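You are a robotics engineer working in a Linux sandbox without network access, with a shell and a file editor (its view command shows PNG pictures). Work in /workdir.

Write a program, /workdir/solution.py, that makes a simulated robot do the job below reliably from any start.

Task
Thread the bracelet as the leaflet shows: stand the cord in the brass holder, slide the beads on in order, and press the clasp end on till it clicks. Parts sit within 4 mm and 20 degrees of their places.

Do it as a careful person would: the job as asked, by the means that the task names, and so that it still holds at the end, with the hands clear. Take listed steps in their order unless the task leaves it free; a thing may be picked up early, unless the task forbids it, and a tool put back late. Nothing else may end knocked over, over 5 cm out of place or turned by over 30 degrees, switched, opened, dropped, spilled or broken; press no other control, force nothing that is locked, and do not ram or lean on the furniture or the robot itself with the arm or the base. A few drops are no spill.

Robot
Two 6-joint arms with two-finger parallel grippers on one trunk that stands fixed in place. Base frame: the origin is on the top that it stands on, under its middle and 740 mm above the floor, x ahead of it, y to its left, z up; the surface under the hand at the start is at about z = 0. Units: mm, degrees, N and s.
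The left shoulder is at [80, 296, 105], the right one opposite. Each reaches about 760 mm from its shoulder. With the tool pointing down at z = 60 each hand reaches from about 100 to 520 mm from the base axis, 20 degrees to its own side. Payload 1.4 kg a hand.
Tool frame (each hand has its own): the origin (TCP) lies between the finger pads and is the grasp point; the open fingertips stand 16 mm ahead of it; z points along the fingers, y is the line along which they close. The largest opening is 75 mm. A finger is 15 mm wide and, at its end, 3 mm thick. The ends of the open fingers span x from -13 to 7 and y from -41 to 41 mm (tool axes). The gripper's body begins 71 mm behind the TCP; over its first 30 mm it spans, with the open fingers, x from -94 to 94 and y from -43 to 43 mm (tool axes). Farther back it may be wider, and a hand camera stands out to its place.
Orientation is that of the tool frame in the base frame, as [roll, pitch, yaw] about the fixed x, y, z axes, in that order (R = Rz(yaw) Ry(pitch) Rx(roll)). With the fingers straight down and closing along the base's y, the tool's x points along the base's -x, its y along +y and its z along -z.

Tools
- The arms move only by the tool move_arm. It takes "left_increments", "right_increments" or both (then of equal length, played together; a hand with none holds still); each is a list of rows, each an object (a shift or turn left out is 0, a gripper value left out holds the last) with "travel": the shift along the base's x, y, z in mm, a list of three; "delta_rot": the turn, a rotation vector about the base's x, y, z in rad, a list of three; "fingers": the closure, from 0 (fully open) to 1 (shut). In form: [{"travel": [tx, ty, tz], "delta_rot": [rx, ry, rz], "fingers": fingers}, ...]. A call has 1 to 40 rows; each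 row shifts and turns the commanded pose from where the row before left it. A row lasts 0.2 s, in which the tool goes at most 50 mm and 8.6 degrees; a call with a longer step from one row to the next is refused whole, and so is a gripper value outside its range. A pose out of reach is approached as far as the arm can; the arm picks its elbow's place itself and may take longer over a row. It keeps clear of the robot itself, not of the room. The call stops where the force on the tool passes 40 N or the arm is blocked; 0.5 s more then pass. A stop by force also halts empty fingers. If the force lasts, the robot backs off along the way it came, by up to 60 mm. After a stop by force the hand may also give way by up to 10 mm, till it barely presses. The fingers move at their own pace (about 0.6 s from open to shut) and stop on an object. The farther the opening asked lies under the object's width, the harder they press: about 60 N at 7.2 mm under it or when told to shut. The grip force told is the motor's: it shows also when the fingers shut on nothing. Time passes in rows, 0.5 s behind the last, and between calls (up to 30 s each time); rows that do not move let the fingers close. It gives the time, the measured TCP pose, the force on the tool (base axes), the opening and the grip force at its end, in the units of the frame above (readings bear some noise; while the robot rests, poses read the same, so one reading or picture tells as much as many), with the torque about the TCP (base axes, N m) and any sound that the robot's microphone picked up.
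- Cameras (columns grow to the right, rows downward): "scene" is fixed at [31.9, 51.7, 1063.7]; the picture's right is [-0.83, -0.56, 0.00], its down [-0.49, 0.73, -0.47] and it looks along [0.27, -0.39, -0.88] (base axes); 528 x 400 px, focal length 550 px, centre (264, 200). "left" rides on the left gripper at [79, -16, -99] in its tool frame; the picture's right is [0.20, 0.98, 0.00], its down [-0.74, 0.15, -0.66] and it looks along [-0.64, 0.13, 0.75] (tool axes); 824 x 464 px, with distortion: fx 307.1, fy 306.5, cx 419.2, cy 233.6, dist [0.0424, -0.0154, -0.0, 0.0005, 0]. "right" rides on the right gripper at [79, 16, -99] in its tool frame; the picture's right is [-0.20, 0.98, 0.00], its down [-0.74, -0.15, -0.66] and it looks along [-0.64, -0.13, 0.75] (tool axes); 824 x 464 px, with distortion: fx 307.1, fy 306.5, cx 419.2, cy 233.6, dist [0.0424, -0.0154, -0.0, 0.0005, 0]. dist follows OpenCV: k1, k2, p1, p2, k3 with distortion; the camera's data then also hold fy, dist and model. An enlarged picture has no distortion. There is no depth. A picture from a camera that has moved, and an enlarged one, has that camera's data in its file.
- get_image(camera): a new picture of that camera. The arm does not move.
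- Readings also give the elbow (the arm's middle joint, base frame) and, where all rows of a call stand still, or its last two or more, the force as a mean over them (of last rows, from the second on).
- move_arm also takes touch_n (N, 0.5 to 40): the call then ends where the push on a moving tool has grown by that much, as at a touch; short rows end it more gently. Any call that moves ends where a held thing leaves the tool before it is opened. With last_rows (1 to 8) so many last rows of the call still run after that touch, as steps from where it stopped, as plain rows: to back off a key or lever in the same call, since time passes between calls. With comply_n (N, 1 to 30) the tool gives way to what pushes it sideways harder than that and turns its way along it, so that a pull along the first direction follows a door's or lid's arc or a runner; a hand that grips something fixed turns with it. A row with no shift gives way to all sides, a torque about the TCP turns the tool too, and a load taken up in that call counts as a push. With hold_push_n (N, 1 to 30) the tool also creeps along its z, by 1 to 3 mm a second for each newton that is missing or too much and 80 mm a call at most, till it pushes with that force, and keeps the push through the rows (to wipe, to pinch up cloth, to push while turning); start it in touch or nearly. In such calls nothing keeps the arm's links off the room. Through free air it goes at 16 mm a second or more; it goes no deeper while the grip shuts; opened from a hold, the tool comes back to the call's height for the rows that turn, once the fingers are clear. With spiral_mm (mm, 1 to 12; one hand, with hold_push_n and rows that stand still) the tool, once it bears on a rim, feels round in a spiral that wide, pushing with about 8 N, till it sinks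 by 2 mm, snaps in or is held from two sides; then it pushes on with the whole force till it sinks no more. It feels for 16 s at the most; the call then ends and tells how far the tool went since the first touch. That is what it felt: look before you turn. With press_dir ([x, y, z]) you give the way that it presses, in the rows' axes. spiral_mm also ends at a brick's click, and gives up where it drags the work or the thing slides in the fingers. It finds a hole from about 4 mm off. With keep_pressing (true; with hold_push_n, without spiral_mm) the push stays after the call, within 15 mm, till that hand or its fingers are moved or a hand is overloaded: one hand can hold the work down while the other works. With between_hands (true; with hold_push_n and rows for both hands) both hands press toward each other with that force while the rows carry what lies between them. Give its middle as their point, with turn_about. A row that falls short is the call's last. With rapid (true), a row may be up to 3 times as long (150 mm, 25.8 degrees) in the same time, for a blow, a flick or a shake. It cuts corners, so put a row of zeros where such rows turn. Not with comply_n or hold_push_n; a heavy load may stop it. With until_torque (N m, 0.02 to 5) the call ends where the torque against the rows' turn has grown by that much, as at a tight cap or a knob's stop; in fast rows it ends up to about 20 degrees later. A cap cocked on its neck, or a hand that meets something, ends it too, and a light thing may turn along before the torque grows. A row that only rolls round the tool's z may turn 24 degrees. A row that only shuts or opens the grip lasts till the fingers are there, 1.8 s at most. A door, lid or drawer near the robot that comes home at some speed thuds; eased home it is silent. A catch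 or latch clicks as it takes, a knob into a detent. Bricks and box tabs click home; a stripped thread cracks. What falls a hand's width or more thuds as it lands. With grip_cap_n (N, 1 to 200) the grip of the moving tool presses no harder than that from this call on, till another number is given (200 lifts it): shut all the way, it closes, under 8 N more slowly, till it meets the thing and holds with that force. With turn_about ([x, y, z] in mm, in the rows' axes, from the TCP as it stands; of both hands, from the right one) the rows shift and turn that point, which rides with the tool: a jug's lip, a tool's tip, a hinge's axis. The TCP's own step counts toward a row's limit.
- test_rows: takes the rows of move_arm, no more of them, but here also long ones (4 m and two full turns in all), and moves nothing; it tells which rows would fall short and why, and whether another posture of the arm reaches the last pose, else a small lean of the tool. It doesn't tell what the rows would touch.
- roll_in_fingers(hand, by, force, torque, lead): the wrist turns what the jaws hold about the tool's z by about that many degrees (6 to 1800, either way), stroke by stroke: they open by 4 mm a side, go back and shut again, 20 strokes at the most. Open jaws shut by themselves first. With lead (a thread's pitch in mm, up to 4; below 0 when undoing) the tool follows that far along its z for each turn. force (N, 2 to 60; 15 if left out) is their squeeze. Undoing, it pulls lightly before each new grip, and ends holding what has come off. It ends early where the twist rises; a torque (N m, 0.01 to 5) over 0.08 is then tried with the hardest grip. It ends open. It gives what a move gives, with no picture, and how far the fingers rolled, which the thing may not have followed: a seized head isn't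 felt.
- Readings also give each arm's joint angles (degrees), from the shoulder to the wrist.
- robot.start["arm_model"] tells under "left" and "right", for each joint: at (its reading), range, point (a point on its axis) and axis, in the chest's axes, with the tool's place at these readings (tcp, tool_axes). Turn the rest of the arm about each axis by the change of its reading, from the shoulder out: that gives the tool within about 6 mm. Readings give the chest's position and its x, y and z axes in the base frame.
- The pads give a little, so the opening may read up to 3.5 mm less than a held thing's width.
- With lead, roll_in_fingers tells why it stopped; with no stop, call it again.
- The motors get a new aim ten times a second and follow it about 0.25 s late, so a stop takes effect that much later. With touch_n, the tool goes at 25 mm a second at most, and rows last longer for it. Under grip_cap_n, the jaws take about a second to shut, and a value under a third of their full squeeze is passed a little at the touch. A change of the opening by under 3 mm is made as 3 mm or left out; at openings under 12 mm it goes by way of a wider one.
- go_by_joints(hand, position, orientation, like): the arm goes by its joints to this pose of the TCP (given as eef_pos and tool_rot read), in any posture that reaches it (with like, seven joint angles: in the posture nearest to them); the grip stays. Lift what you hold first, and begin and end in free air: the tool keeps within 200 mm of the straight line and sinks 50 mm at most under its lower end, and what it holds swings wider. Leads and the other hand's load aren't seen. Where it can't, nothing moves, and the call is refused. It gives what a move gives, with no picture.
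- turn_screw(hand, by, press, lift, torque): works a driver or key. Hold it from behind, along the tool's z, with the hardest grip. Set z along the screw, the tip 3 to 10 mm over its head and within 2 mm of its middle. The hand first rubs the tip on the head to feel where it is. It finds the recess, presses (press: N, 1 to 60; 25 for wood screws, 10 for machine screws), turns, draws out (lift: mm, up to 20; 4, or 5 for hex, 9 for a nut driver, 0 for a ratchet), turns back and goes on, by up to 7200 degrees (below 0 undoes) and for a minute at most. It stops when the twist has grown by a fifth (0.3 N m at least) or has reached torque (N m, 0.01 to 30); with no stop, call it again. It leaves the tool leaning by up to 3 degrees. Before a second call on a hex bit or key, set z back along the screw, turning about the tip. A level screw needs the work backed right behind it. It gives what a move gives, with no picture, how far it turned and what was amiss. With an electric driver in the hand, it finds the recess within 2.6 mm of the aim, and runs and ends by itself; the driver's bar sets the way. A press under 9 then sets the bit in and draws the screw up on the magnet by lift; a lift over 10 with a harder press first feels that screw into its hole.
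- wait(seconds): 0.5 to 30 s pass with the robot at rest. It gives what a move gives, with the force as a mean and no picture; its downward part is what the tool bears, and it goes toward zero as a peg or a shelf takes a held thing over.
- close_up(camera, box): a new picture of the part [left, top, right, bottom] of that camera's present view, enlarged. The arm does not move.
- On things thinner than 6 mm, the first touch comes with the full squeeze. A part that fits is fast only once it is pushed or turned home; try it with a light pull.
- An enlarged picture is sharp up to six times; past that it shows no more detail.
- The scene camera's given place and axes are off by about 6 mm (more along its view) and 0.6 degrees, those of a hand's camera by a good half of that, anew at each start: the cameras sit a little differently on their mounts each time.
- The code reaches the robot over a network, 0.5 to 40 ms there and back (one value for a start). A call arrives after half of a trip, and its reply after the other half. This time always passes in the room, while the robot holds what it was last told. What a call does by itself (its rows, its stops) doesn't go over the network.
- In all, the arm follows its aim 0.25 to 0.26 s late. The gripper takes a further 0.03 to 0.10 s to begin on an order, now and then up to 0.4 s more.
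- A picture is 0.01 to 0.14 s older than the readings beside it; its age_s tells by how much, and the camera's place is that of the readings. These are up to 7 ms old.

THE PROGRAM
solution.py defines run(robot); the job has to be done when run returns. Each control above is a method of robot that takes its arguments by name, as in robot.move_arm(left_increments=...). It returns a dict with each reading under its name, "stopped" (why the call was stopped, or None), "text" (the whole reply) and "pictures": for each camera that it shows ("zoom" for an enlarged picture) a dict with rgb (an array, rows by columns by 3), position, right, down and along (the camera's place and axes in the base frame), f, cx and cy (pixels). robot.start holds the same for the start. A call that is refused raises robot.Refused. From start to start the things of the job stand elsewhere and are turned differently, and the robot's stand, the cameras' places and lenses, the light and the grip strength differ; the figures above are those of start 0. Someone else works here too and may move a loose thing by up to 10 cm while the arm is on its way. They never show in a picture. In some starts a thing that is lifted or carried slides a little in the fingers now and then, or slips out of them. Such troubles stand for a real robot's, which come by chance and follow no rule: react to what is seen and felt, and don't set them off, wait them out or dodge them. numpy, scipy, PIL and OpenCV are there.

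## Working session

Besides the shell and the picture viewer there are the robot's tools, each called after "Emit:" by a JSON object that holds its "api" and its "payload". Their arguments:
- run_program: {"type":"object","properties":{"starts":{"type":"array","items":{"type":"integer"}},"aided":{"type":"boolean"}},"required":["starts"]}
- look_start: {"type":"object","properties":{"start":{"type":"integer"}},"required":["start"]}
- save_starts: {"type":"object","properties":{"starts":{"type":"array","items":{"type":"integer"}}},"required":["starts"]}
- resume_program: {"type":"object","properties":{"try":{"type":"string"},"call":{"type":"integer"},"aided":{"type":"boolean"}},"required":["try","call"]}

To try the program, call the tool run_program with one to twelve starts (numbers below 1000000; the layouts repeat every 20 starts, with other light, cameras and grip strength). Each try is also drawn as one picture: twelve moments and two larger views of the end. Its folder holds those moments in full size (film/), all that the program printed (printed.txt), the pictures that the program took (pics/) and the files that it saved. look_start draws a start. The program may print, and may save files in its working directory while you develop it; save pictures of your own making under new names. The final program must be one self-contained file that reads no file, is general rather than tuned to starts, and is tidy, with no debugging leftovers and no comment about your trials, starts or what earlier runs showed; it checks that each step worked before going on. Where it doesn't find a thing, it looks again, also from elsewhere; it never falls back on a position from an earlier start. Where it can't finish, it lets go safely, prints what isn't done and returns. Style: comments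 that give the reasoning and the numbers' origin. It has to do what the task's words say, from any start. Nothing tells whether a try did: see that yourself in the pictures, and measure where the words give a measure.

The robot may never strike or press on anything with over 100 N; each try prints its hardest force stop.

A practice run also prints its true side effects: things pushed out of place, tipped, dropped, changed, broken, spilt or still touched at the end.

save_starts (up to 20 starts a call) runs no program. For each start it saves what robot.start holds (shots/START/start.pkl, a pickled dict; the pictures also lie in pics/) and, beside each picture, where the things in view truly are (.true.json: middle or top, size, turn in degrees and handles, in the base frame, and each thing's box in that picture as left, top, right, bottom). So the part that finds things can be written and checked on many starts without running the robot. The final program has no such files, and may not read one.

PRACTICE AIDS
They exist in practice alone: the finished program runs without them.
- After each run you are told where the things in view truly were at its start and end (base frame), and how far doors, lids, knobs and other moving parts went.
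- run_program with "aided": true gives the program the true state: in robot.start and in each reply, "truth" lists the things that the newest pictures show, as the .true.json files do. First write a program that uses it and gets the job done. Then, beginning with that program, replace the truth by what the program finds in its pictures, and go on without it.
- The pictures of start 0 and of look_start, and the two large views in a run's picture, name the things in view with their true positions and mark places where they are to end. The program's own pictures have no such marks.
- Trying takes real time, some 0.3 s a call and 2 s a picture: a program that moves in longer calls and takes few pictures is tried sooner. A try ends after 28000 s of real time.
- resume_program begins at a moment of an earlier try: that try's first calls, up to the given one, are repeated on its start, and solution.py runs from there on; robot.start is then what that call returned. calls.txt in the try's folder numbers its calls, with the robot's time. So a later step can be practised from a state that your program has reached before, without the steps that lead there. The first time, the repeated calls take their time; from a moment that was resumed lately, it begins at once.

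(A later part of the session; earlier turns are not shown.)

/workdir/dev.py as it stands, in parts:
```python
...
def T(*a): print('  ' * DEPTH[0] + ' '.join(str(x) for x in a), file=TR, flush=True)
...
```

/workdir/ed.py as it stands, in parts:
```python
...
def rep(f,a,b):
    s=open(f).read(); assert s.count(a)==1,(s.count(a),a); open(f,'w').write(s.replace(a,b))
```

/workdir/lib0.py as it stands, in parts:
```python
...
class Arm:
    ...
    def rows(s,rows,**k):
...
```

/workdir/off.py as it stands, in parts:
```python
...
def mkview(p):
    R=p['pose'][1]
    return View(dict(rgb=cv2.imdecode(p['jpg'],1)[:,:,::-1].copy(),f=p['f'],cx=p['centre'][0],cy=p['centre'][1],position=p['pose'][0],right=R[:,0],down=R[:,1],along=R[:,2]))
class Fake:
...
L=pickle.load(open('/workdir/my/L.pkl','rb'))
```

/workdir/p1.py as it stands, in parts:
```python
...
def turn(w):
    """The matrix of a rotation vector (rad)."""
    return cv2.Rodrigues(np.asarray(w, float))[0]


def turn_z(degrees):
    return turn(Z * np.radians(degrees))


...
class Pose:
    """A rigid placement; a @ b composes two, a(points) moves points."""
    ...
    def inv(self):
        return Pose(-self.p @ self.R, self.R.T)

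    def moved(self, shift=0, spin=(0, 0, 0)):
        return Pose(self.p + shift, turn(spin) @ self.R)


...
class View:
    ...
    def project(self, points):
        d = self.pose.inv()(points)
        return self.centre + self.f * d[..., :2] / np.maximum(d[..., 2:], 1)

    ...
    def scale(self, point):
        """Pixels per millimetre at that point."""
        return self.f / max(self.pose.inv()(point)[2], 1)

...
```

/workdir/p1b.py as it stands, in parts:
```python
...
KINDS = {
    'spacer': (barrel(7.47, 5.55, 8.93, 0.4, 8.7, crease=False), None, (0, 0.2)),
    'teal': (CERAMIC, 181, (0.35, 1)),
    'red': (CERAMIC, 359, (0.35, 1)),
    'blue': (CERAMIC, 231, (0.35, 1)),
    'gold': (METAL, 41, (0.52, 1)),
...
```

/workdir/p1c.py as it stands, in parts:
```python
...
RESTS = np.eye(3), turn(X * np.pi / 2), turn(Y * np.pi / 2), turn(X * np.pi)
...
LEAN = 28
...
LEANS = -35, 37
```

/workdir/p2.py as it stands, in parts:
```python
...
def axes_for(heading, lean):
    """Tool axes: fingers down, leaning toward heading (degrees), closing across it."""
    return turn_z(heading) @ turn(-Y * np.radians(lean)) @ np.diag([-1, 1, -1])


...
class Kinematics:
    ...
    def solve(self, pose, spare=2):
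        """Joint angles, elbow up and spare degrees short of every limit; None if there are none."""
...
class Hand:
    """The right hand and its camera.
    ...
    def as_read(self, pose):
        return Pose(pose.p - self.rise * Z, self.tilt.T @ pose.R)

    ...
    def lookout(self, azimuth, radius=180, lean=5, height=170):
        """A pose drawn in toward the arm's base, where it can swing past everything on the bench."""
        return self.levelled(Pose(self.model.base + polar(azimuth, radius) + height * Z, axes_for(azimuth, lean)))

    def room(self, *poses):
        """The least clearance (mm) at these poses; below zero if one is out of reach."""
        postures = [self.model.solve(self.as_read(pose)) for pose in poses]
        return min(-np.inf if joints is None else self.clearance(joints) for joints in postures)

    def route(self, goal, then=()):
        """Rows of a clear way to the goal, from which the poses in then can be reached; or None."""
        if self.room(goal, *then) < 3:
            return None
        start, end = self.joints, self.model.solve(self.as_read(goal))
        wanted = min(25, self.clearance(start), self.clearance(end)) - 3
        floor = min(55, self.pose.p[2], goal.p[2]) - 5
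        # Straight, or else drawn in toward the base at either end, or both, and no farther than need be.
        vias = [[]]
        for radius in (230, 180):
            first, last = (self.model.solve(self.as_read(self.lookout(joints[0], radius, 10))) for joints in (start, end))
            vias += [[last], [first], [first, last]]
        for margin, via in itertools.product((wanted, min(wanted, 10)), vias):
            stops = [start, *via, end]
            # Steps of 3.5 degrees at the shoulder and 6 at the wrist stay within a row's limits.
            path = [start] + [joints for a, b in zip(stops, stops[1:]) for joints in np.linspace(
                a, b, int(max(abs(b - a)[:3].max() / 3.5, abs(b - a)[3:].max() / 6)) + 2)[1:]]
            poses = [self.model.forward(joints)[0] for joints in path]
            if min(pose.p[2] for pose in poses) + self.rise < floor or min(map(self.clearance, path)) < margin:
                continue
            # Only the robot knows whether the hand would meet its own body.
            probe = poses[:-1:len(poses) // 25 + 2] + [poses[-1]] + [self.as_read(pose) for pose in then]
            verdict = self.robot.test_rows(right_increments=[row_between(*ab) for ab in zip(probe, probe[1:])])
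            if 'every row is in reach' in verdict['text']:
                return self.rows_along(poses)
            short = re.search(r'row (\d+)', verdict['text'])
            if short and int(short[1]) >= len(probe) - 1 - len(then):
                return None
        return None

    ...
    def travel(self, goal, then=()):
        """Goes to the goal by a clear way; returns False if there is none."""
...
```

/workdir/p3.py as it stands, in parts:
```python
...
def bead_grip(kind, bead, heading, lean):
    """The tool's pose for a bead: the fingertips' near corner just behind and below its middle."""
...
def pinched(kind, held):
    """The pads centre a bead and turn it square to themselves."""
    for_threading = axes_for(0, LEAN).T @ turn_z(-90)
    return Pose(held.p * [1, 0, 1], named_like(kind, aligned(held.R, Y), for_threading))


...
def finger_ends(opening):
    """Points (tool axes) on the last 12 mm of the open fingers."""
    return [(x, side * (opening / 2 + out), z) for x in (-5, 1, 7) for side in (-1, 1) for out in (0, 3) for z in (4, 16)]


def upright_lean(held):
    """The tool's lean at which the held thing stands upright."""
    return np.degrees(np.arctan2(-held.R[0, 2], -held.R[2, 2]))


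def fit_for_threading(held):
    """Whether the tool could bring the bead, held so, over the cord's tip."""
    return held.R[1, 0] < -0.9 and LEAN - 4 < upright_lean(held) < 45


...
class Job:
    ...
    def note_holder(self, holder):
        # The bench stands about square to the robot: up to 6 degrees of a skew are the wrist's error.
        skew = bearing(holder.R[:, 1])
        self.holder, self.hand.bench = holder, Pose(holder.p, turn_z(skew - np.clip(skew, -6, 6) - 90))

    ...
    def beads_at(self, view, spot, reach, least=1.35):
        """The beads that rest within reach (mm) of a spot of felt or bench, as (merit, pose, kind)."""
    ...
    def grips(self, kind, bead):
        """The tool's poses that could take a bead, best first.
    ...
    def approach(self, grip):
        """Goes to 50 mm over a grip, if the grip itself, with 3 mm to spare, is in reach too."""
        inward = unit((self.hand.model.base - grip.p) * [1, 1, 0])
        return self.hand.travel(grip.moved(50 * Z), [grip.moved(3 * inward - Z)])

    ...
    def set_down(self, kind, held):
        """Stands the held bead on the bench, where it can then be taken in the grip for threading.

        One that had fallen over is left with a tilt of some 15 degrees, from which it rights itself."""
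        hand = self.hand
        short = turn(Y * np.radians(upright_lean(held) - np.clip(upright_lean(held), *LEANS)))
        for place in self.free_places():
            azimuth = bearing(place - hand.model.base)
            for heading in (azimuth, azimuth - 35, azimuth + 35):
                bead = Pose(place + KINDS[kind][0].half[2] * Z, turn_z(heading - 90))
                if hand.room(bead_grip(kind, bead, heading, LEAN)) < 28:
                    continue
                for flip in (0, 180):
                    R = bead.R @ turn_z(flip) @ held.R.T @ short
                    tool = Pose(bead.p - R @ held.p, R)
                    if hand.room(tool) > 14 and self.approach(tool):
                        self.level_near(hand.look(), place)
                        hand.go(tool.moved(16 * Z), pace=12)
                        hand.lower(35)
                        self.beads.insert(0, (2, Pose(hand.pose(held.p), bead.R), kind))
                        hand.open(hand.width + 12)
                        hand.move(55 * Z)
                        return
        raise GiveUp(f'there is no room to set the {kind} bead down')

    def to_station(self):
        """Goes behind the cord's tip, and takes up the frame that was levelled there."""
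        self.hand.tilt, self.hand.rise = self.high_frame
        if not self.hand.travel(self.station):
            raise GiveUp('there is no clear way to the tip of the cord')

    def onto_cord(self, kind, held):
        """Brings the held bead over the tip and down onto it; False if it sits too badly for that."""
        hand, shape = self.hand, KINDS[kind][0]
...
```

```bash
cd /workdir && cat dev.py mk.sh mkx.sh fallen.py t26.py off.py ev.sh
```

```text
# ---------------- development wrapper (not part of the final program)
import pickle, traceback, functools, os, time
np.set_printoptions(precision=1, suppress=True, linewidth=200)
TR = open('trace.txt', 'w'); DEPTH = [0]; PICS = []; TRUTH = {}; NOTES = []; STATS = []
def T(*a): print('  ' * DEPTH[0] + ' '.join(str(x) for x in a), file=TR, flush=True)
def fmt(x):
    if isinstance(x, Pose): return f'<{x.p} y{bearing(x.R[:,0]):.0f} t{np.degrees(np.arccos(np.clip(abs(x.R[2,2]),0,1))):.1f}>'
    if isinstance(x, (tuple, list)): return '(' + ','.join(fmt(y) for y in x[:12]) + ')'
    if isinstance(x, (float, np.floating)): return f'{x:.2f}'
    if isinstance(x, (np.ndarray, str, int, bool, np.bool_)) or x is None: return str(x)
    if isinstance(x, View): return f'v{getattr(x, "n", "")}'
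    return SHN.get(id(x), '_')
SHN = {id(v[0]): k for k, v in KINDS.items()}; SHN.update({id(globals()[k]): k for k in ('TRAY', 'HOLDER', 'BLOCK', 'CORD', 'TIP')})
def traced(cls, name, pre=False):
    f = getattr(cls, name) if cls else globals()[name]
    @functools.wraps(f)
    def g(*a, **k):
        s = name + fmt(a[1:] if cls else a)
        if pre: T(s)
        DEPTH[0] += 1
        try: r = f(*a, **k)
        finally: DEPTH[0] -= 1
        if not pre or r is not None: T('=' if pre else s + ' =', fmt(r))
        return r
    setattr(cls, name, g) if cls else globals().__setitem__(name, g)
for n in ('survey', 'scan', 'find', 'take_cord', 'stand_cord', 'press', 'learn_tip', 'pick', 'set_down', 'onto_cord', 'close_clasp', 'thread') + tuple(n for n in ('stand_up', 'recover') if hasattr(Job, n)): traced(Job, n, True)
for n in ('level_on', 'in_hand', 'see_tip', 'bare_down_to', 'see_shaft', 'is_on', 'see_again', 'cord_lean'): traced(Job, n)
for n in ('go', 'lower', 'travel'): traced(Hand, n)
traced(None, 'fingertip_error')
_creep = Hand.creep; QUIET = [False]
def creep(self, point, goal, within):
    e0 = goal - self.pose(point); n = self.robot.n; QUIET[0] = True
    try: r = _creep(self, point, goal, within)
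    finally: QUIET[0] = False
    T('creep', e0, '->', goal - self.pose(point), 'in', self.robot.n - n, '' if r else 'BLOCKED'); return r
Hand.creep = creep
_look = Hand.look
def look(self, *a):
    v = _look(self, *a); v.n = len(PICS); v.marks = []
    PICS.append(dict(jpg=cv2.imencode('.jpg', v.rgb[:, :, ::-1], [1, 97])[1], f=v.f, centre=v.centre, pose=(v.pose.p, v.pose.R), hand=(self.pose.p, self.pose.R), marks=v.marks, width=self.width, truth=self.robot.truth, mount=(self.mount.p, self.mount.R)))
    return v
Hand.look = look
_match = View.match
def match(self, shape, pose, shift, spin, grain, keep=None, prior=None):
    p, s = _match(self, shape, pose, shift, spin, grain, keep, prior)
    if hasattr(self, 'marks'): self.marks.append((SHN.get(id(shape)), s, p.p, p.R, self.outline(shape, p, keep)[1].astype('f2')))
    if shape in (TIP, CORD) or keep is not None: T('~', SHN.get(id(shape)), f'{s:.2f}', fmt(p), 'd', p.p - pose.p)
    return p, s
View.match = match
_ih = Job.in_hand
def ih(self, view, shape, held):
    r = _ih(self, view, shape, held); PICS[view.n].update(kind=SHN[id(shape)], prior=(held.p, held.R), held=(r.p, r.R), tip=(self.tip.p, self.tip.R)); return r
Job.in_hand = ih
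_bd = Job.bare_down_to
def bd(self):
    r = _bd(self); PICS[-1].update(stack=self.stack, top=r, holder=(self.holder.p, self.holder.R), tip=(self.tip.p, self.tip.R)); T('stack', self.stack); return r
Job.bare_down_to = bd
_ba = Job.beads_at
def ba(self, view, spot, reach, least=1.35):
    r = _ba(self, view, spot, reach, least); PICS[view.n].update(white=self.white, pose=(view.pose.p, view.pose.R)); PICS[view.n].setdefault('spots', []).append((spot, reach))
    if least > 1.3:
        for m, p, k in r:
            if len(self.rests) > 1: T('found', view.n, k, f'{m:.2f}', fmt(p))
    return r
Job.beads_at = ba
DROPS = 0
if DROPS:
    _ts = Job.to_station; _send = Hand.send; ARM = [False]; RNG = []; LEFT = [0]
    def ts(self):
        ARM[0] = LEFT[0] > 0
        try: _ts(self)
        finally: ARM[0] = False
    def send(self, rows, **k):
        if ARM[0] and self.holding:
            ARM[0] = False; LEFT[0] -= 1; cut = RNG[0].integers(1, len(rows) - 3); self.holding = 0
            _send(self, rows[:cut] + [dict(r, fingers=0.6) for r in rows[cut:cut + 2]] + [{}] * 5); T('DROP at', self.pose.p); _send(self, [{'fingers': 1}]); raise Slipped
        return _send(self, rows, **k)
    Job.to_station = ts; Hand.send = send
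    HID = []; NAMES = dict(spacer='ribbed', clasp='clasp', crystal='crystal', gold='gold barrel', red='red ceramic', teal='teal ceramic')
    _sc = Job.scan
    def sc(self, point):
        _sc(self, point); self.beads = [(m, p, 'blue' if any(k == h and np.linalg.norm(p.p - q) < 24 for h, q in HID) else k) for m, p, k in self.beads]
    Job.scan = sc
    def th(self, kind):
        kind, drops = kind; LEFT[0] = drops; hand = self.hand; log = []; n0 = hand.robot.n
        def truth():
            hand.look(); c = [t for t in hand.robot.truth if NAMES[kind] in t[0] and t[1][2] > 100]; return c and c[0][2:]
        try:
            for _ in range(6 * drops):
                try:
                    held = self.pick(kind)
                    HID.extend((k, p.p) for _, p, k in self.beads if k == kind); self.beads = [(m, p, 'blue' if k == kind else k) for m, p, k in self.beads]
                    if not fit_for_threading(held): log.append('s'); self.set_down(*self.load); continue
                    if LEFT[0]: log.append('f'); self.to_station()
                    self.to_station(); log.append(f'OK{truth()}'); self.set_down(*self.load); break
                except Slipped:
                    log.append('D'); self.last_seen[kind], self.rests = hand.pose.p, RESTS; hand.move(max(0, 65 - hand.pose.p[2]) * Z)
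        except GiveUp as e:
            log.append('FAILED ' + str(e)); self.withdraw()
        print(kind, ''.join(log), hand.robot.n - n0)
    Job.thread = th; Job.close_clasp = lambda self: None
_learn = Aim.learn
def learn(self, offset, hit):
    b = self.best(); _learn(self, offset, hit); T('AIM', f'{b:.1f} got {offset:.1f}', 'hit' if hit else 'MISS'); STATS.append(hit)
Aim.learn = learn
_level = Hand.level
def level(self, seen):
    r = _level(self, seen); T('~frame', np.degrees(rotvec(self.tilt)), f'{self.rise:.1f}'); return r
Hand.level = level
class Spy:
    def __init__(s, robot): s.Refused = robot.Refused; s.r = robot; s.start = robot.start; s.n = 0; s.t = 0; s.see(robot.start)
    def see(s, r):
        s.truth = [(t['name'], t['centre'], t['yaw'], t['tilt']) for t in r.get('truth') or []]
        for t in r.get('truth') or []:
            if not any(k in t['name'] for k in ('ceramic', 'gold barrel', 'ribbed', 'crystal', 'clasp', 'tray', 'bracelet cord', 'copper')): continue
            key = (t['name'], tuple(t['centre']), t['yaw'], t['tilt'])
            if key not in TRUTH: TRUTH[key] = 1; T('#', t['name'], t['centre'], t['yaw'], t['tilt'])
    def __getattr__(s, name):
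        def call(**k):
            r = getattr(s.r, name)(**k); s.n += 1; s.t = r.get('t', s.t)
            if name == 'move_arm':
                rows = k['right_increments']; d = sum((np.array(x.get('travel', [0, 0, 0.])) for x in rows))
                if not QUIET[0] or r['stopped'] or r.get('heard'): T(f'.{s.n} t{r["t"]} n{len(rows)}', d, '->', r['right_eef_pos'], 'F', r.get('right_mean force', r['right_contact_force']), 'w', r['right_width'], r.get('heard') or '', r['stopped'] or '')
                if r['stopped']: NOTES.append(f'{s.n}:' + r['stopped'][:70])
            elif name == 'test_rows':
                if 'every' not in r['text']: T('?', r['text'][22:110])
            else: s.see(r)
            return r
        return call
_run = run
def run(robot):
    spy = Spy(robot); t0 = time.process_time()
    if DROPS:
        RNG.append(np.random.default_rng(int(abs(sum(robot.start['right_eef_pos']) * 10))))
        globals()['ORDER'] = [('clasp', 3), ('spacer', 2), ('crystal', 2), ('gold', 2), ('red', 2)]
    try: _run(spy)
    except Exception: print(traceback.format_exc()[-700:])
    pickle.dump(PICS, open('pics.pkl', 'wb'))
    print(f'calls {spy.n} pics {len(PICS)} t {spy.t:.0f} cpu {time.process_time() - t0:.0f}', 'tries', ''.join('+' if h else '-' for h in STATS), NOTES[:4])
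#!/bin/sh
cd /workdir
if [ "$1" = final ]; then cat p1.py p1b.py p1c.py p2.py p3.py > solution.py; else cat p1.py p1b.py p1c.py p2.py p3.py dev.py > solution.py; fi
python -m py_compile solution.py && python -m pyflakes solution.py 2>/dev/null | grep -v "imported but"
true
#!/bin/sh
# experiment build: library + exp.py (exp.py defines run)
cd /workdir; cat p1.py p1b.py p1c.py p2.py p3.py > solution.py; echo "
import numpy; from numpy import array
MODEL = $(cat my/model.txt)
def mkhand(robot):
    s = dict(robot.start); s.update(MODEL); s['pictures'] = robot.get_image(camera='right')['pictures']
    class R:
        start = s
        def __getattr__(_, n): return getattr(robot, n)
    return Hand(R())
def tr(robot, name): return [(t['centre'], t['yaw'], t['tilt']) for t in robot.get_image(camera='right').get('truth') or [] if name in t['name']]
" >> solution.py; cat exp.py >> solution.py; python -m py_compile solution.py
from off import *
D=[]
for d in sorted(glob.glob('runs/026*')):
    for i,p in enumerate(pickle.load(open(d+'/pics.pkl','rb'))):
        if 'label' in p: p['id']=f"{d.split('start')[1]}:{i}"; D.append(p)
from fallen import *
import sys,time,collections,multiprocessing as mp
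if len(sys.argv)>2: exec(open(sys.argv[2]).read())
def judge(p):
    k,c,yaw,tilt,how=p['label']; j=Job(Fake(3)); j.rests=RESTS; j.white=p['white']; v=mkview(p); h=KINDS[k][0].half
    sup=min((0,4,8,14),key=lambda s:(min(abs(c[2]-s-x) for x in (h[:2] if tilt==90 else h[2:]))+(s>4)*.3))
    narrow=tilt==90 and abs(c[2]-sup-h[0])<abs(c[2]-sup-h[1])
    f=[x for x in j.beads_at(v,np.array([c[0],c[1],min(sup,4)]),22,0.7)]
    def right(x):
        R=x[1].R
        if x[2]!=k: return False
        if tilt==90:
            if abs(R[2,2])>.5: return False
            return abs(R[2,0])>.5 if narrow else abs(R[2,1])>.5 and abs((bearing(R[:,0])-yaw+90)%180-90)<15
        return abs(R[2,2])>.5 and abs((bearing(R[:,0])-yaw+90)%180-90)<15 and (k!='clasp' or (R[2,2]>0)==(tilt==0))
    ok=[x for x in f if right(x)]; bad=[x for x in f if x[2] in('spacer','clasp','crystal') and not right(x)]
    return p['id'],k,tilt,how,ok[0][0] if ok else 0,(bad[0][0],bad[0][2],round(abs(bad[0][1].R[2])@[2,1,0])) if bad else None
S=[p for p in D if re.match(sys.argv[1],p['label'][4])]
t=time.time()
with mp.Pool(2) as pool: R=pool.map(judge,S)
g=collections.defaultdict(list)
for i,k,tilt,how,m,b in R: g[how[:4],k].append(f'{m:.2f}'[(m<1):] if m and not(b and b[0]>m) else f"[{i} {m:.1f} {b and f'{b[1][:2]}{b[2]} {b[0]:.2f}'}]")
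for k in sorted(g): print(*k,*sorted(g[k]))
print(sum(1 for r in R if r[4] and not(r[5] and r[5][0]>r[4])),'of',len(R),f'{time.time()-t:.0f}s')
# offline helpers
import pickle,glob,numpy as np,cv2
exec(''.join(open(f'/workdir/{p}.py').read() for p in ('p1','p1b','p1c','p2','p3')))
np.set_printoptions(precision=1,suppress=True,linewidth=200)
def pics(run): return pickle.load(open(sorted(glob.glob(f'/workdir/runs/{run}'))[0]+'/pics.pkl','rb'))
def mkview(p):
    R=p['pose'][1]
    return View(dict(rgb=cv2.imdecode(p['jpg'],1)[:,:,::-1].copy(),f=p['f'],cx=p['centre'][0],cy=p['centre'][1],position=p['pose'][0],right=R[:,0],down=R[:,1],along=R[:,2]))
class Fake:
    def __init__(s,k): s.start=pickle.load(open(f'/workdir/shots/{k}/start.pkl','rb'))
    def test_rows(s,**k): return {'text':'every row is in reach'}
L=pickle.load(open('/workdir/my/L.pkl','rb'))
#!/bin/sh
# notable events of runs: ev.sh GLOB
for d in runs/$1; do echo "== $d: $(grep -c set_down $d/trace.txt) set_downs, $(grep -c '^ *scan' $d/trace.txt) scans, $(grep -c '^ *survey' $d/trace.txt) surveys, lean $(grep cord_lean $d/trace.txt | tail -1 | sed 's/.*= //')"
sed 's/^ *//; s/  */ /g; s/\[ /[/g; s/ \]/]/g' $d/trace.txt | grep -nE 'BLOCKED|stopped|see_again.*None|see_tip.*False|is_on.*False|level_on.*(HOLDER|BLOCK).*None|left the|slip' | cut -c1-${2:-150} | head -${3:-8}; done
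```

```bash
cd /workdir && ls runs | awk -F_ '{print $1}' | sort | uniq -c | tr '\n' ' '; ls runs | tail -30 | tr '\n' ' '; echo; grep -l -iE "left the|slip|no longer" runs/*/trace.txt; grep -h -iE "left the|slip|no longer" runs/*/trace.txt | cut -c1-250 | head; sed -i 's/\[(m<1):\]/[int(m<1):]/' t26.py; time python t26.py '.*'
```

```text
      1 002       1 003       1 004       1 005       1 006       1 007       1 008       1 009       1 010      10 011      10 012       1 013       2 014       1 015       6 016       1 017       6 018       1 019       1 020       4 021       3 022       1 023       3 024       2 025       6 026 016_start7 016_start8 017_start14 018_start22 018_start24 018_start32 018_start35 018_start36 018_start39 019_start32 020_start32 021_start21 021_start32 021_start36 021_start39 022_start10 022_start3 022_start7 023_start0 024_start13 024_start3 024_start7 025_start3 025_start7 026_start10 026_start13 026_start25 026_start3 026_start31 026_start7 
runs/018_start35/trace.txt
      .642 t653.1 n27 [-80.3 175.3 171.8] -> [239.3, -317.4, 173.5] F [0.5, 0.8, -0.9] w 0.2 thud stopped in row 11 (right hand): the held thing left the tool; the commanded pose is now the measured one
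near clasp 1.59 1.63 1.63 1.66 1.70
near crystal 1.11 1.14 1.38 1.41 1.56 [10:48 0.0 None]
near gold 1.14 1.71
near red 1.62 1.67 1.70 [3:55 0.0 None]
near spacer 1.22 1.27 1.49 1.53 1.56 1.59 [10:41 0.0 cl2 1.22] [10:56 0.0 sp0 1.08] [13:82 0.0 sp2 1.24] [3:41 0.0 cr0 1.23]
scan clasp 1.39 1.44 1.46 1.52 1.57 1.61 1.62 1.62 1.64 1.65 1.66 1.68 1.70 1.72 [10:59 0.0 cl1 1.07]
scan crystal 1.12 1.19 1.20 1.25 1.30 1.32 1.35 1.36 1.39 1.40 1.44 1.47 [10:42 0.0 cr1 1.22] [10:44 0.0 cr1 1.28] [10:46 0.0 cr1 1.16]
scan gold 1.48 1.57 1.59 1.74 1.77 1.79
scan red 1.30 1.39 1.40 1.41 1.47 1.47 1.48 1.54 1.55 1.61 1.63 1.67
scan spacer 1.23 1.23 1.25 1.29 1.30 1.38 1.40 1.42 1.46 1.50 1.63 1.66 1.70 1.71 1.72 1.73 1.74 1.75 1.76 1.77 1.77 1.79 1.80 1.80 1.81 1.84 [13:55 0.0 sp0 1.10] [13:76 0.0 sp2 1.41] [13:80 0.0 sp2 1.35]
zoom clasp 1.47 1.52 1.59 1.64 1.68 1.69 1.69 1.70 1.71 1.72 1.73 1.74 1.75 1.83 [10:60 0.0 cl1 1.11]
zoom crystal 1.29 1.34 1.36 1.39 1.40 1.43 1.43 1.43 1.45 1.47 1.55 1.55 1.56 [10:43 0.0 cr1 1.28] [10:47 0.0 cr1 1.20]
zoom gold 1.67 1.69 1.69 1.83 1.85 1.88
zoom red 1.43 1.57 1.59 1.63 1.65 1.65 1.67 1.67 1.68 1.76 1.76 1.76
zoom spacer 1.21 1.23 1.26 1.32 1.33 1.41 1.45 1.47 1.50 1.55 1.56 1.70 1.72 1.73 1.74 1.77 1.79 1.80 1.81 1.81 1.82 1.87 1.87 1.88 1.89 1.89 [13:56 0.0 sp0 1.18] [13:77 0.0 cl0 1.05] [13:79 0.0 sp2 1.32]
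162 of 181 59s
real	0m59.643s
user	1m54.107s
sys	0m2.212s
```

```bash
cd /workdir && cat > crops.py <<'E'
from fallen import *
import sys
ids=sys.argv[1].split(); out=[]
for i in ids:
    p=[p for p in D if p['id']==i][0]; k,c,yaw,tilt,how=p['label']; v=mkview(p)
    j=Job(Fake(3)); j.rests=RESTS; j.white=p['white']
    f=j.beads_at(v,np.array([c[0],c[1],0]),22,0.7)
    c0=f[0][1].p if f else np.array(c)
    uv=v.project(c0); s=v.scale(c0); h=22*s
    M=np.array([[120/h,0,120-uv[0]*120/h],[0,120/h,120-uv[1]*120/h]])
    im=cv2.warpAffine(v.rgb,M,(240,240),flags=cv2.INTER_CUBIC)
    cv2.putText(im,f'{i} {k} {how} t{tilt} z{c[2]}',(2,12),0,.42,(255,0,0),1)
    if f: cv2.putText(im,f'{f[0][2]} {f[0][0]:.2f} {np.round(f[0][1].R[2])} z{f[0][1].p[2]:.0f}',(2,232),0,.42,(255,0,0),1)
    out.append(im)
while len(out)%6: out.append(out[0]*0)
cv2.imwrite('my/a.png',np.vstack([np.hstack(out[i:i+6]) for i in range(0,len(out),6)])[:,:,::-1])
E
python crops.py '10:48 3:55 10:41 10:56 13:82 3:41 10:59 10:60 10:42 10:43 10:44 10:46 10:47 13:55 13:56 13:76 13:77 13:79'
```

```text
(no output)
```

View /workdir/my/a.png

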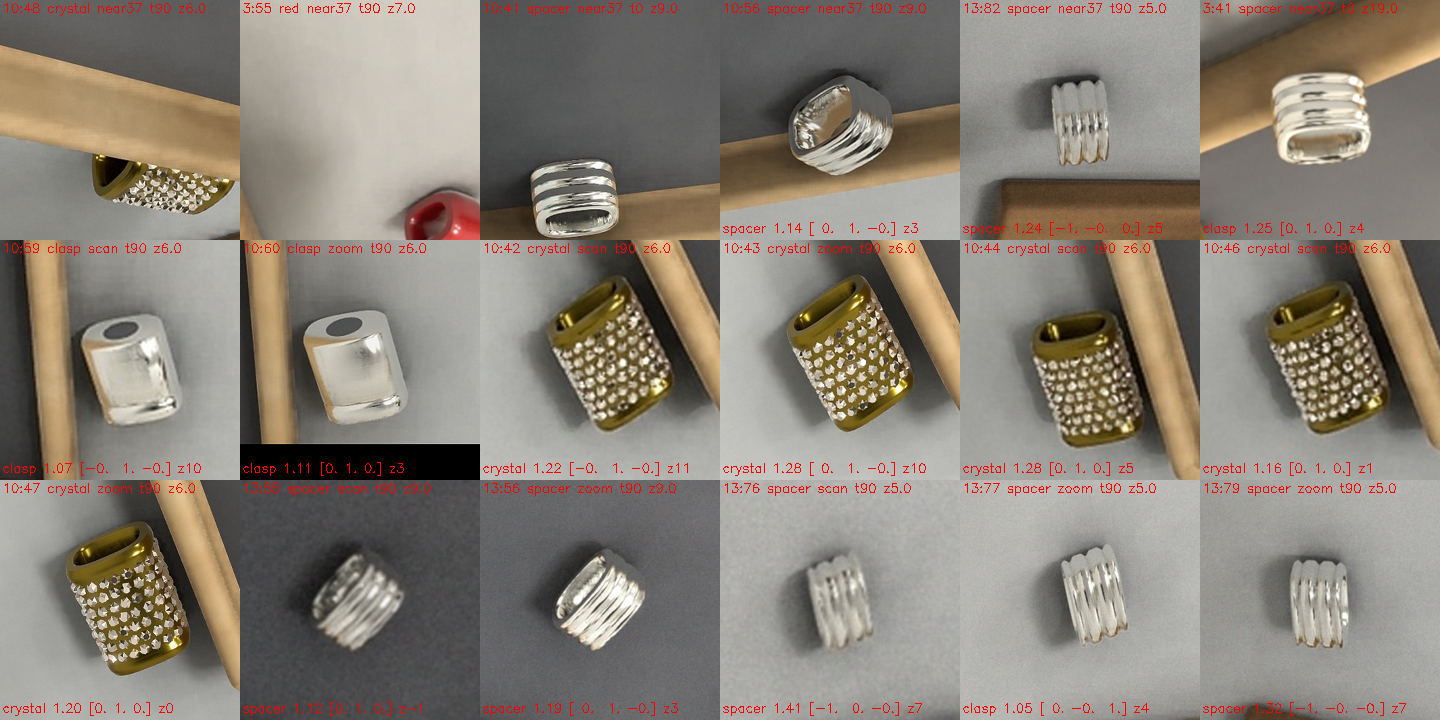

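```bash
cd /workdir && cat t20.py | head -30; cat > t27.py <<'E'
from off import *
h=Hand(Fake(3))
for kind in ('spacer','gold','red','crystal','clasp'):
  for rest in (1,2):
    half=KINDS[kind][0].half; R=RESTS[rest]
    bead=Pose([300,-300,abs(R[2])@half],turn_z(-90 if rest==1 else 0)@R)
    for lean in (-35,37):
      for heading in (0,180):
        g=bead_grip(kind,bead,heading,lean); held=pinched(kind,g.inv()@bead)
        c=g([c for box in h.BOXES for c in itertools.product(*box.T)])
        u=upright_lean(held); short=turn(Y*np.radians(u-np.clip(u,*LEANS)))
        up=Pose([300,-300,half[2]],turn_z(-90)); Rt=up.R@held.R.T@short; t=Pose(up.p-Rt@held.p,Rt)
        c2=t([c for box in h.BOXES for c in itertools.product(*box.T)]); f=t(finger_ends(15))
        if heading==0 or kind=='clasp': print(kind,rest,lean,heading,'held',held.p,'ul %.0f'%u,'pick body z %.1f'%c[8:,2].min(),'set body z %.1f'%c2[8:,2].min(),'finger z %.1f'%t([[7,0,16],[-4.7,0,16]])[:,2].min())
E
python t27.py
```

```text
from off import *
import time
NAME={'silver ribbed spacer':'spacer','teal ceramic bead':'teal','gold barrel bead':'gold','red ceramic bead':'red','crystal barrel':'crystal','silver clasp end':'clasp'}
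for k in range(20):
    J=Job(Fake(k)); h=J.hand; H=np.r_[L[k]['H'][:2],0]; J.note_holder(Pose(H,turn_z(-90))); h.cord=H
    out=[]; t0=time.time()
    for t in L[k]['B']:
        kind=NAME[t['name']]; b=Pose(t['centre'],turn_z(t['yaw'])); g=J.grips(kind,b)[0]; held=g.inv()@b; room=h.room(g,g.moved(50*Z))
        ask=np.degrees(np.arccos(min(1,abs(held.R[1]).max())))
        if not fit_for_threading(pinched(kind,held)) or room<16 or ask>1: out.append(f'{kind}{[int(x) for x in t["centre"][:2]]} room{room:.0f} h{bearing(g.R[:,1])-90:.0f} l{upright_lean(pinched(kind,held)):.0f} a{ask:.0f}')
    print(k,f'{time.time()-t0:.0f}s',*out,sep=' | ') if out else None
spacer 1 -35 0 held [-0.5  0.  14. ] ul 55 pick body z 21.5 set body z 23.6 finger z -1.7
spacer 1 37 0 held [ 2.6  0.  14.3] ul -53 pick body z 26.8 set body z 18.9 finger z -1.1
spacer 2 -35 0 held [ 0.3  0.  12.8] ul 55 pick body z 22.0 set body z 23.1 finger z -2.1
spacer 2 37 0 held [ 1.7  0.  13.1] ul -53 pick body z 27.3 set body z 18.5 finger z -1.6
gold 1 -35 0 held [-0.2  0.  13.5] ul 55 pick body z 21.5 set body z 24.4 finger z -0.9
gold 1 37 0 held [ 2.2  0.  13.8] ul -53 pick body z 26.8 set body z 19.7 finger z -0.3
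gold 2 -35 0 held [ 0.3  0.  12.8] ul 55 pick body z 22.6 set body z 24.1 finger z -1.2
gold 2 37 0 held [ 1.7  0.  13.1] ul -53 pick body z 27.8 set body z 19.5 finger z -0.6
red 1 -35 0 held [ 0.3  0.  12.8] ul 55 pick body z 21.7 set body z 25.1 finger z -0.2
red 1 37 0 held [ 1.7  0.  13.1] ul -53 pick body z 26.9 set body z 20.5 finger z 0.4
red 2 -35 0 held [ 0.3  0.  12.8] ul 55 pick body z 23.5 set body z 25.1 finger z -0.2
red 2 37 0 held [ 1.7  0.  13.1] ul -53 pick body z 28.7 set body z 20.5 finger z 0.4
crystal 1 -35 0 held [-0.5  0.  13.9] ul 55 pick body z 21.5 set body z 29.0 finger z 3.7
crystal 1 37 0 held [ 2.5  0.  14.2] ul -53 pick body z 26.8 set body z 24.4 finger z 4.3
crystal 2 -35 0 held [ 0.3  0.  12.8] ul 55 pick body z 22.1 set body z 28.6 finger z 3.3
crystal 2 37 0 held [ 1.7  0.  13.1] ul -53 pick body z 27.4 set body z 24.0 finger z 3.9
clasp 1 -35 0 held [-0.6  0.  14. ] ul -125 pick body z 21.5 set body z 24.0 finger z 4.0
clasp 1 -35 180 held [-0.6  0.  14. ] ul 55 pick body z 21.5 set body z 27.1 finger z 1.8
clasp 1 37 0 held [ 2.6  0.  14.3] ul -53 pick body z 26.8 set body z 22.5 finger z 2.4
clasp 1 37 180 held [ 2.6  0.  14.3] ul 127 pick body z 26.8 set body z 29.3 finger z 4.0
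clasp 2 -35 0 held [ 0.3  0.  12.8] ul 55 pick body z 22.0 set body z 26.7 finger z 1.4
clasp 2 -35 180 held [ 0.3  0.  12.8] ul -125 pick body z 22.0 set body z 22.5 finger z 2.5
clasp 2 37 0 held [ 1.7  0.  13.1] ul 127 pick body z 27.3 set body z 27.8 finger z 2.5
clasp 2 37 180 held [ 1.7  0.  13.1] ul -53 pick body z 27.3 set body z 22.0 finger z 2.0
```

```bash
cd /workdir && cat ed.py && python - <<'E'
from ed import *
rep('p3.py',"if hand.room(tool) > 14 and self.approach(tool):","if hand.room(tool.moved(8 * Z)) > 14 and self.approach(tool):")
rep('p3.py','''        """Goes behind the cord's tip, and takes up the frame that was levelled there."""
        self.hand.tilt, self.hand.rise = self.high_frame
        if not self.hand.travel(self.station):
''','''        """Goes behind the cord's tip, and takes up the frame that was levelled there.

        The bead stays low for as long as it can, so that it does not bounce far if it is lost."""
        self.hand.tilt, self.hand.rise = self.high_frame
        self.hand.travel(self.station.moved(-15 * self.tip.R[:, 1] - 135 * Z))
        if not self.hand.travel(self.station):
''')
rep('p2.py','''        for radius in (230, 180):
            first, last = (self.model.solve(self.as_read(self.lookout(joints[0], radius, 10))) for joints in (start, end))
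            vias += [[last], [first], [first, last]]
''','''        for stand in [(230, LEAN, 90)] * bool(self.holding) + [(230, 10), (180, 10)]:
            first, last = (self.model.solve(self.as_read(self.lookout(joints[0], *stand))) for joints in (start, end))
            vias += [[last], [first], [first, last]]
''')
E
cat > t28.py <<'E'
# how tilted / high is the bead on the way from each pick to the station
from off import *
NAME={'silver ribbed spacer':'spacer','teal ceramic bead':'teal','gold barrel bead':'gold','red ceramic bead':'red','crystal barrel':'crystal','silver clasp end':'clasp'}
for k in range(20):
    J=Job(Fake(k)); h=J.hand; H=np.r_[L[k]['H'][:2],0]; J.note_holder(Pose(H,turn_z(-90))); h.cord=H; h.holding=15
    st=Pose(H+[-75,0,219],axes_for(0,LEAN)); low=st.moved([-15,0,-135]); out=[]
    for t in L[k]['B']:
        kind=NAME[t['name']]; b=Pose(t['centre'],turn_z(t['yaw'])); g=J.grips(kind,b)[0]; held=g.inv()@b
        if not fit_for_threading(pinched(kind,held)): continue
        h.read=g.moved(55*Z); h.joints=h.model.solve(h.read); rows=h.route(low)
        if rows is None: out.append('none'); continue
        p=h.read; tl=0; zm=0
        for r in rows[:-1]: p=p.moved(np.array(r['travel']),r['delta_rot']); tl=max(tl,np.degrees(np.arccos(min(1,abs((p@held).R[2,2]))))); zm=max(zm,p.p[2])
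        out.append(f'{tl:.0f}/{zm:.0f}')
    h.read=low; h.joints=h.model.solve(low); print(k,H[:2],'room %.0f'%h.room(low),len(h.route(st) or []) if h.joints is not None else None,*out)
E
python t28.py
```

```text
import re
def sub(f,a,b,new):
    """replace text from marker a up to (not including) marker b"""
    s=open(f).read(); i=s.index(a); j=s.index(b,i+1) if b else len(s); open(f,'w').write(s[:i]+new+s[j:])
def rep(f,a,b):
    s=open(f).read(); assert s.count(a)==1,(s.count(a),a); open(f,'w').write(s.replace(a,b))Traceback (most recent call last):
  File "/workdir/t28.py", line 8, in <module>
    kind=NAME[t['name']]; b=Pose(t['centre'],turn_z(t['yaw'])); g=J.grips(kind,b)[0]; held=g.inv()@b
                                                                  ~~~~~~~^^^^^^^^
  File "<string>", line 1140, in grips
  File "<string>", line 898, in ground
AttributeError: 'NoneType' object has no attribute 'inv'
```

```bash
cd /workdir && sed -i 's/h.cord=H; h.holding=15/h.cord=H; h.holding=15; J.block=Pose([900,0,0])/' t28.py && python t28.py
```

```text
0 [ 377. -400.] room 32 12 1/90 0/84 9/84 0/84 1/85 1/84 2/84 1/84 2/84 1/84
1 [ 377. -200.] room 32 12 5/84 8/84 2/91 2/84 1/85 1/86 8/98 2/84 2/85
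2 [ 377. -200.] room 32 12 0/85 1/90 1/84 1/84 1/90 1/90 1/91 0/84 1/90
3 [ 377. -200.] room 32 12 1/90 1/90 10/97 1/90 1/84 1/90 1/84 1/90 1/84 1/90
4 [ 377. -100.] room 32 12 18/170 1/91 18/170 1/93 0/87 1/84 18/170 1/84 0/90 0/84
5 [ 377. -200.] room 32 12 2/90 5/84 8/96 9/84 2/84 2/91 2/84 1/85 1/84 2/86
6 [ 277. -100.] room 32 11 0/87 18/170 1/89 18/170 0/84 18/170 0/84 18/170 0/84 18/170
7 [ 377. -200.] room 32 12 1/95 0/84 2/87 1/90 0/84 2/90 1/90 2/90 1/90 0/84
8 [ 377. -200.] room 32 12 0/84 4/97 1/90 0/85 0/84 2/93 1/90 1/90 2/104 0/88
9 [ 277. -100.] room 32 11 18/170 18/170 1/100 18/170 0/85 18/170 18/170 18/170 0/87 18/170
10 [ 377. -200.] room 32 12 0/84 1/90 1/84 2/90 2/85 1/84 1/84 1/90 1/84 1/90
11 [ 377. -200.] room 32 12 1/94 0/87 2/86 3/84 0/84 0/85 1/90 0/84 0/84 0/84
12 [ 377. -100.] room 32 12 0/86 0/89 0/85 3/84 1/84 0/85 0/84 0/84 1/84 0/84
13 [ 377. -200.] room 32 12 3/99 3/84 5/93 6/84 1/84 1/85 1/85 1/87 1/84 1/84
14 [ 377. -200.] room 32 12 12/95 0/84 0/84 2/90 9/84 7/84 0/85 2/84 0/84
15 [ 377. -200.] room 32 12 0/84 10/92 1/84 1/84 1/91 0/84 1/97 1/84 1/95
16 [ 277. -100.] room 32 11 18/170 18/170 0/103 27/170 18/170 18/170 18/170 18/170 1/89 18/170
17 [ 377. -200.] room 32 12 1/90 2/90 1/84 1/84 1/90 1/90 1/84 0/84 1/84 1/84
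18 [ 377. -200.] room 32 12 0/86 1/85 3/84 4/84 0/84 0/86 0/84 0/84 0/84 0/84
19 [ 327. -150.] room 32 12 0/90 2/90 5/90 0/84 11/84 0/84 18/170 0/84 8/84
```

```bash
cd /workdir && python - <<'E'
from ed import *
rep('p2.py',"[(230, LEAN, 90)] * bool(self.holding)","[(230, LEAN, 90), (205, LEAN, 90)] * bool(self.holding)")
E
python t28.py | sed -n '5p;7p;10p;17p;20p'; ./mk.sh
```

```text
4 [ 377. -100.] room 32 12 18/170 1/91 18/170 1/93 0/87 1/84 18/170 1/84 0/90 0/84
6 [ 277. -100.] room 32 11 0/87 18/170 1/89 18/170 0/84 18/170 0/84 18/170 0/84 18/170
9 [ 277. -100.] room 32 11 18/170 18/170 1/100 18/170 0/85 18/170 18/170 18/170 0/87 18/170
16 [ 277. -100.] room 32 11 18/170 18/170 0/103 27/170 18/170 18/170 18/170 18/170 1/89 18/170
19 [ 327. -150.] room 32 12 0/90 2/90 5/90 0/84 11/84 0/84 2/90 0/84 8/84
```

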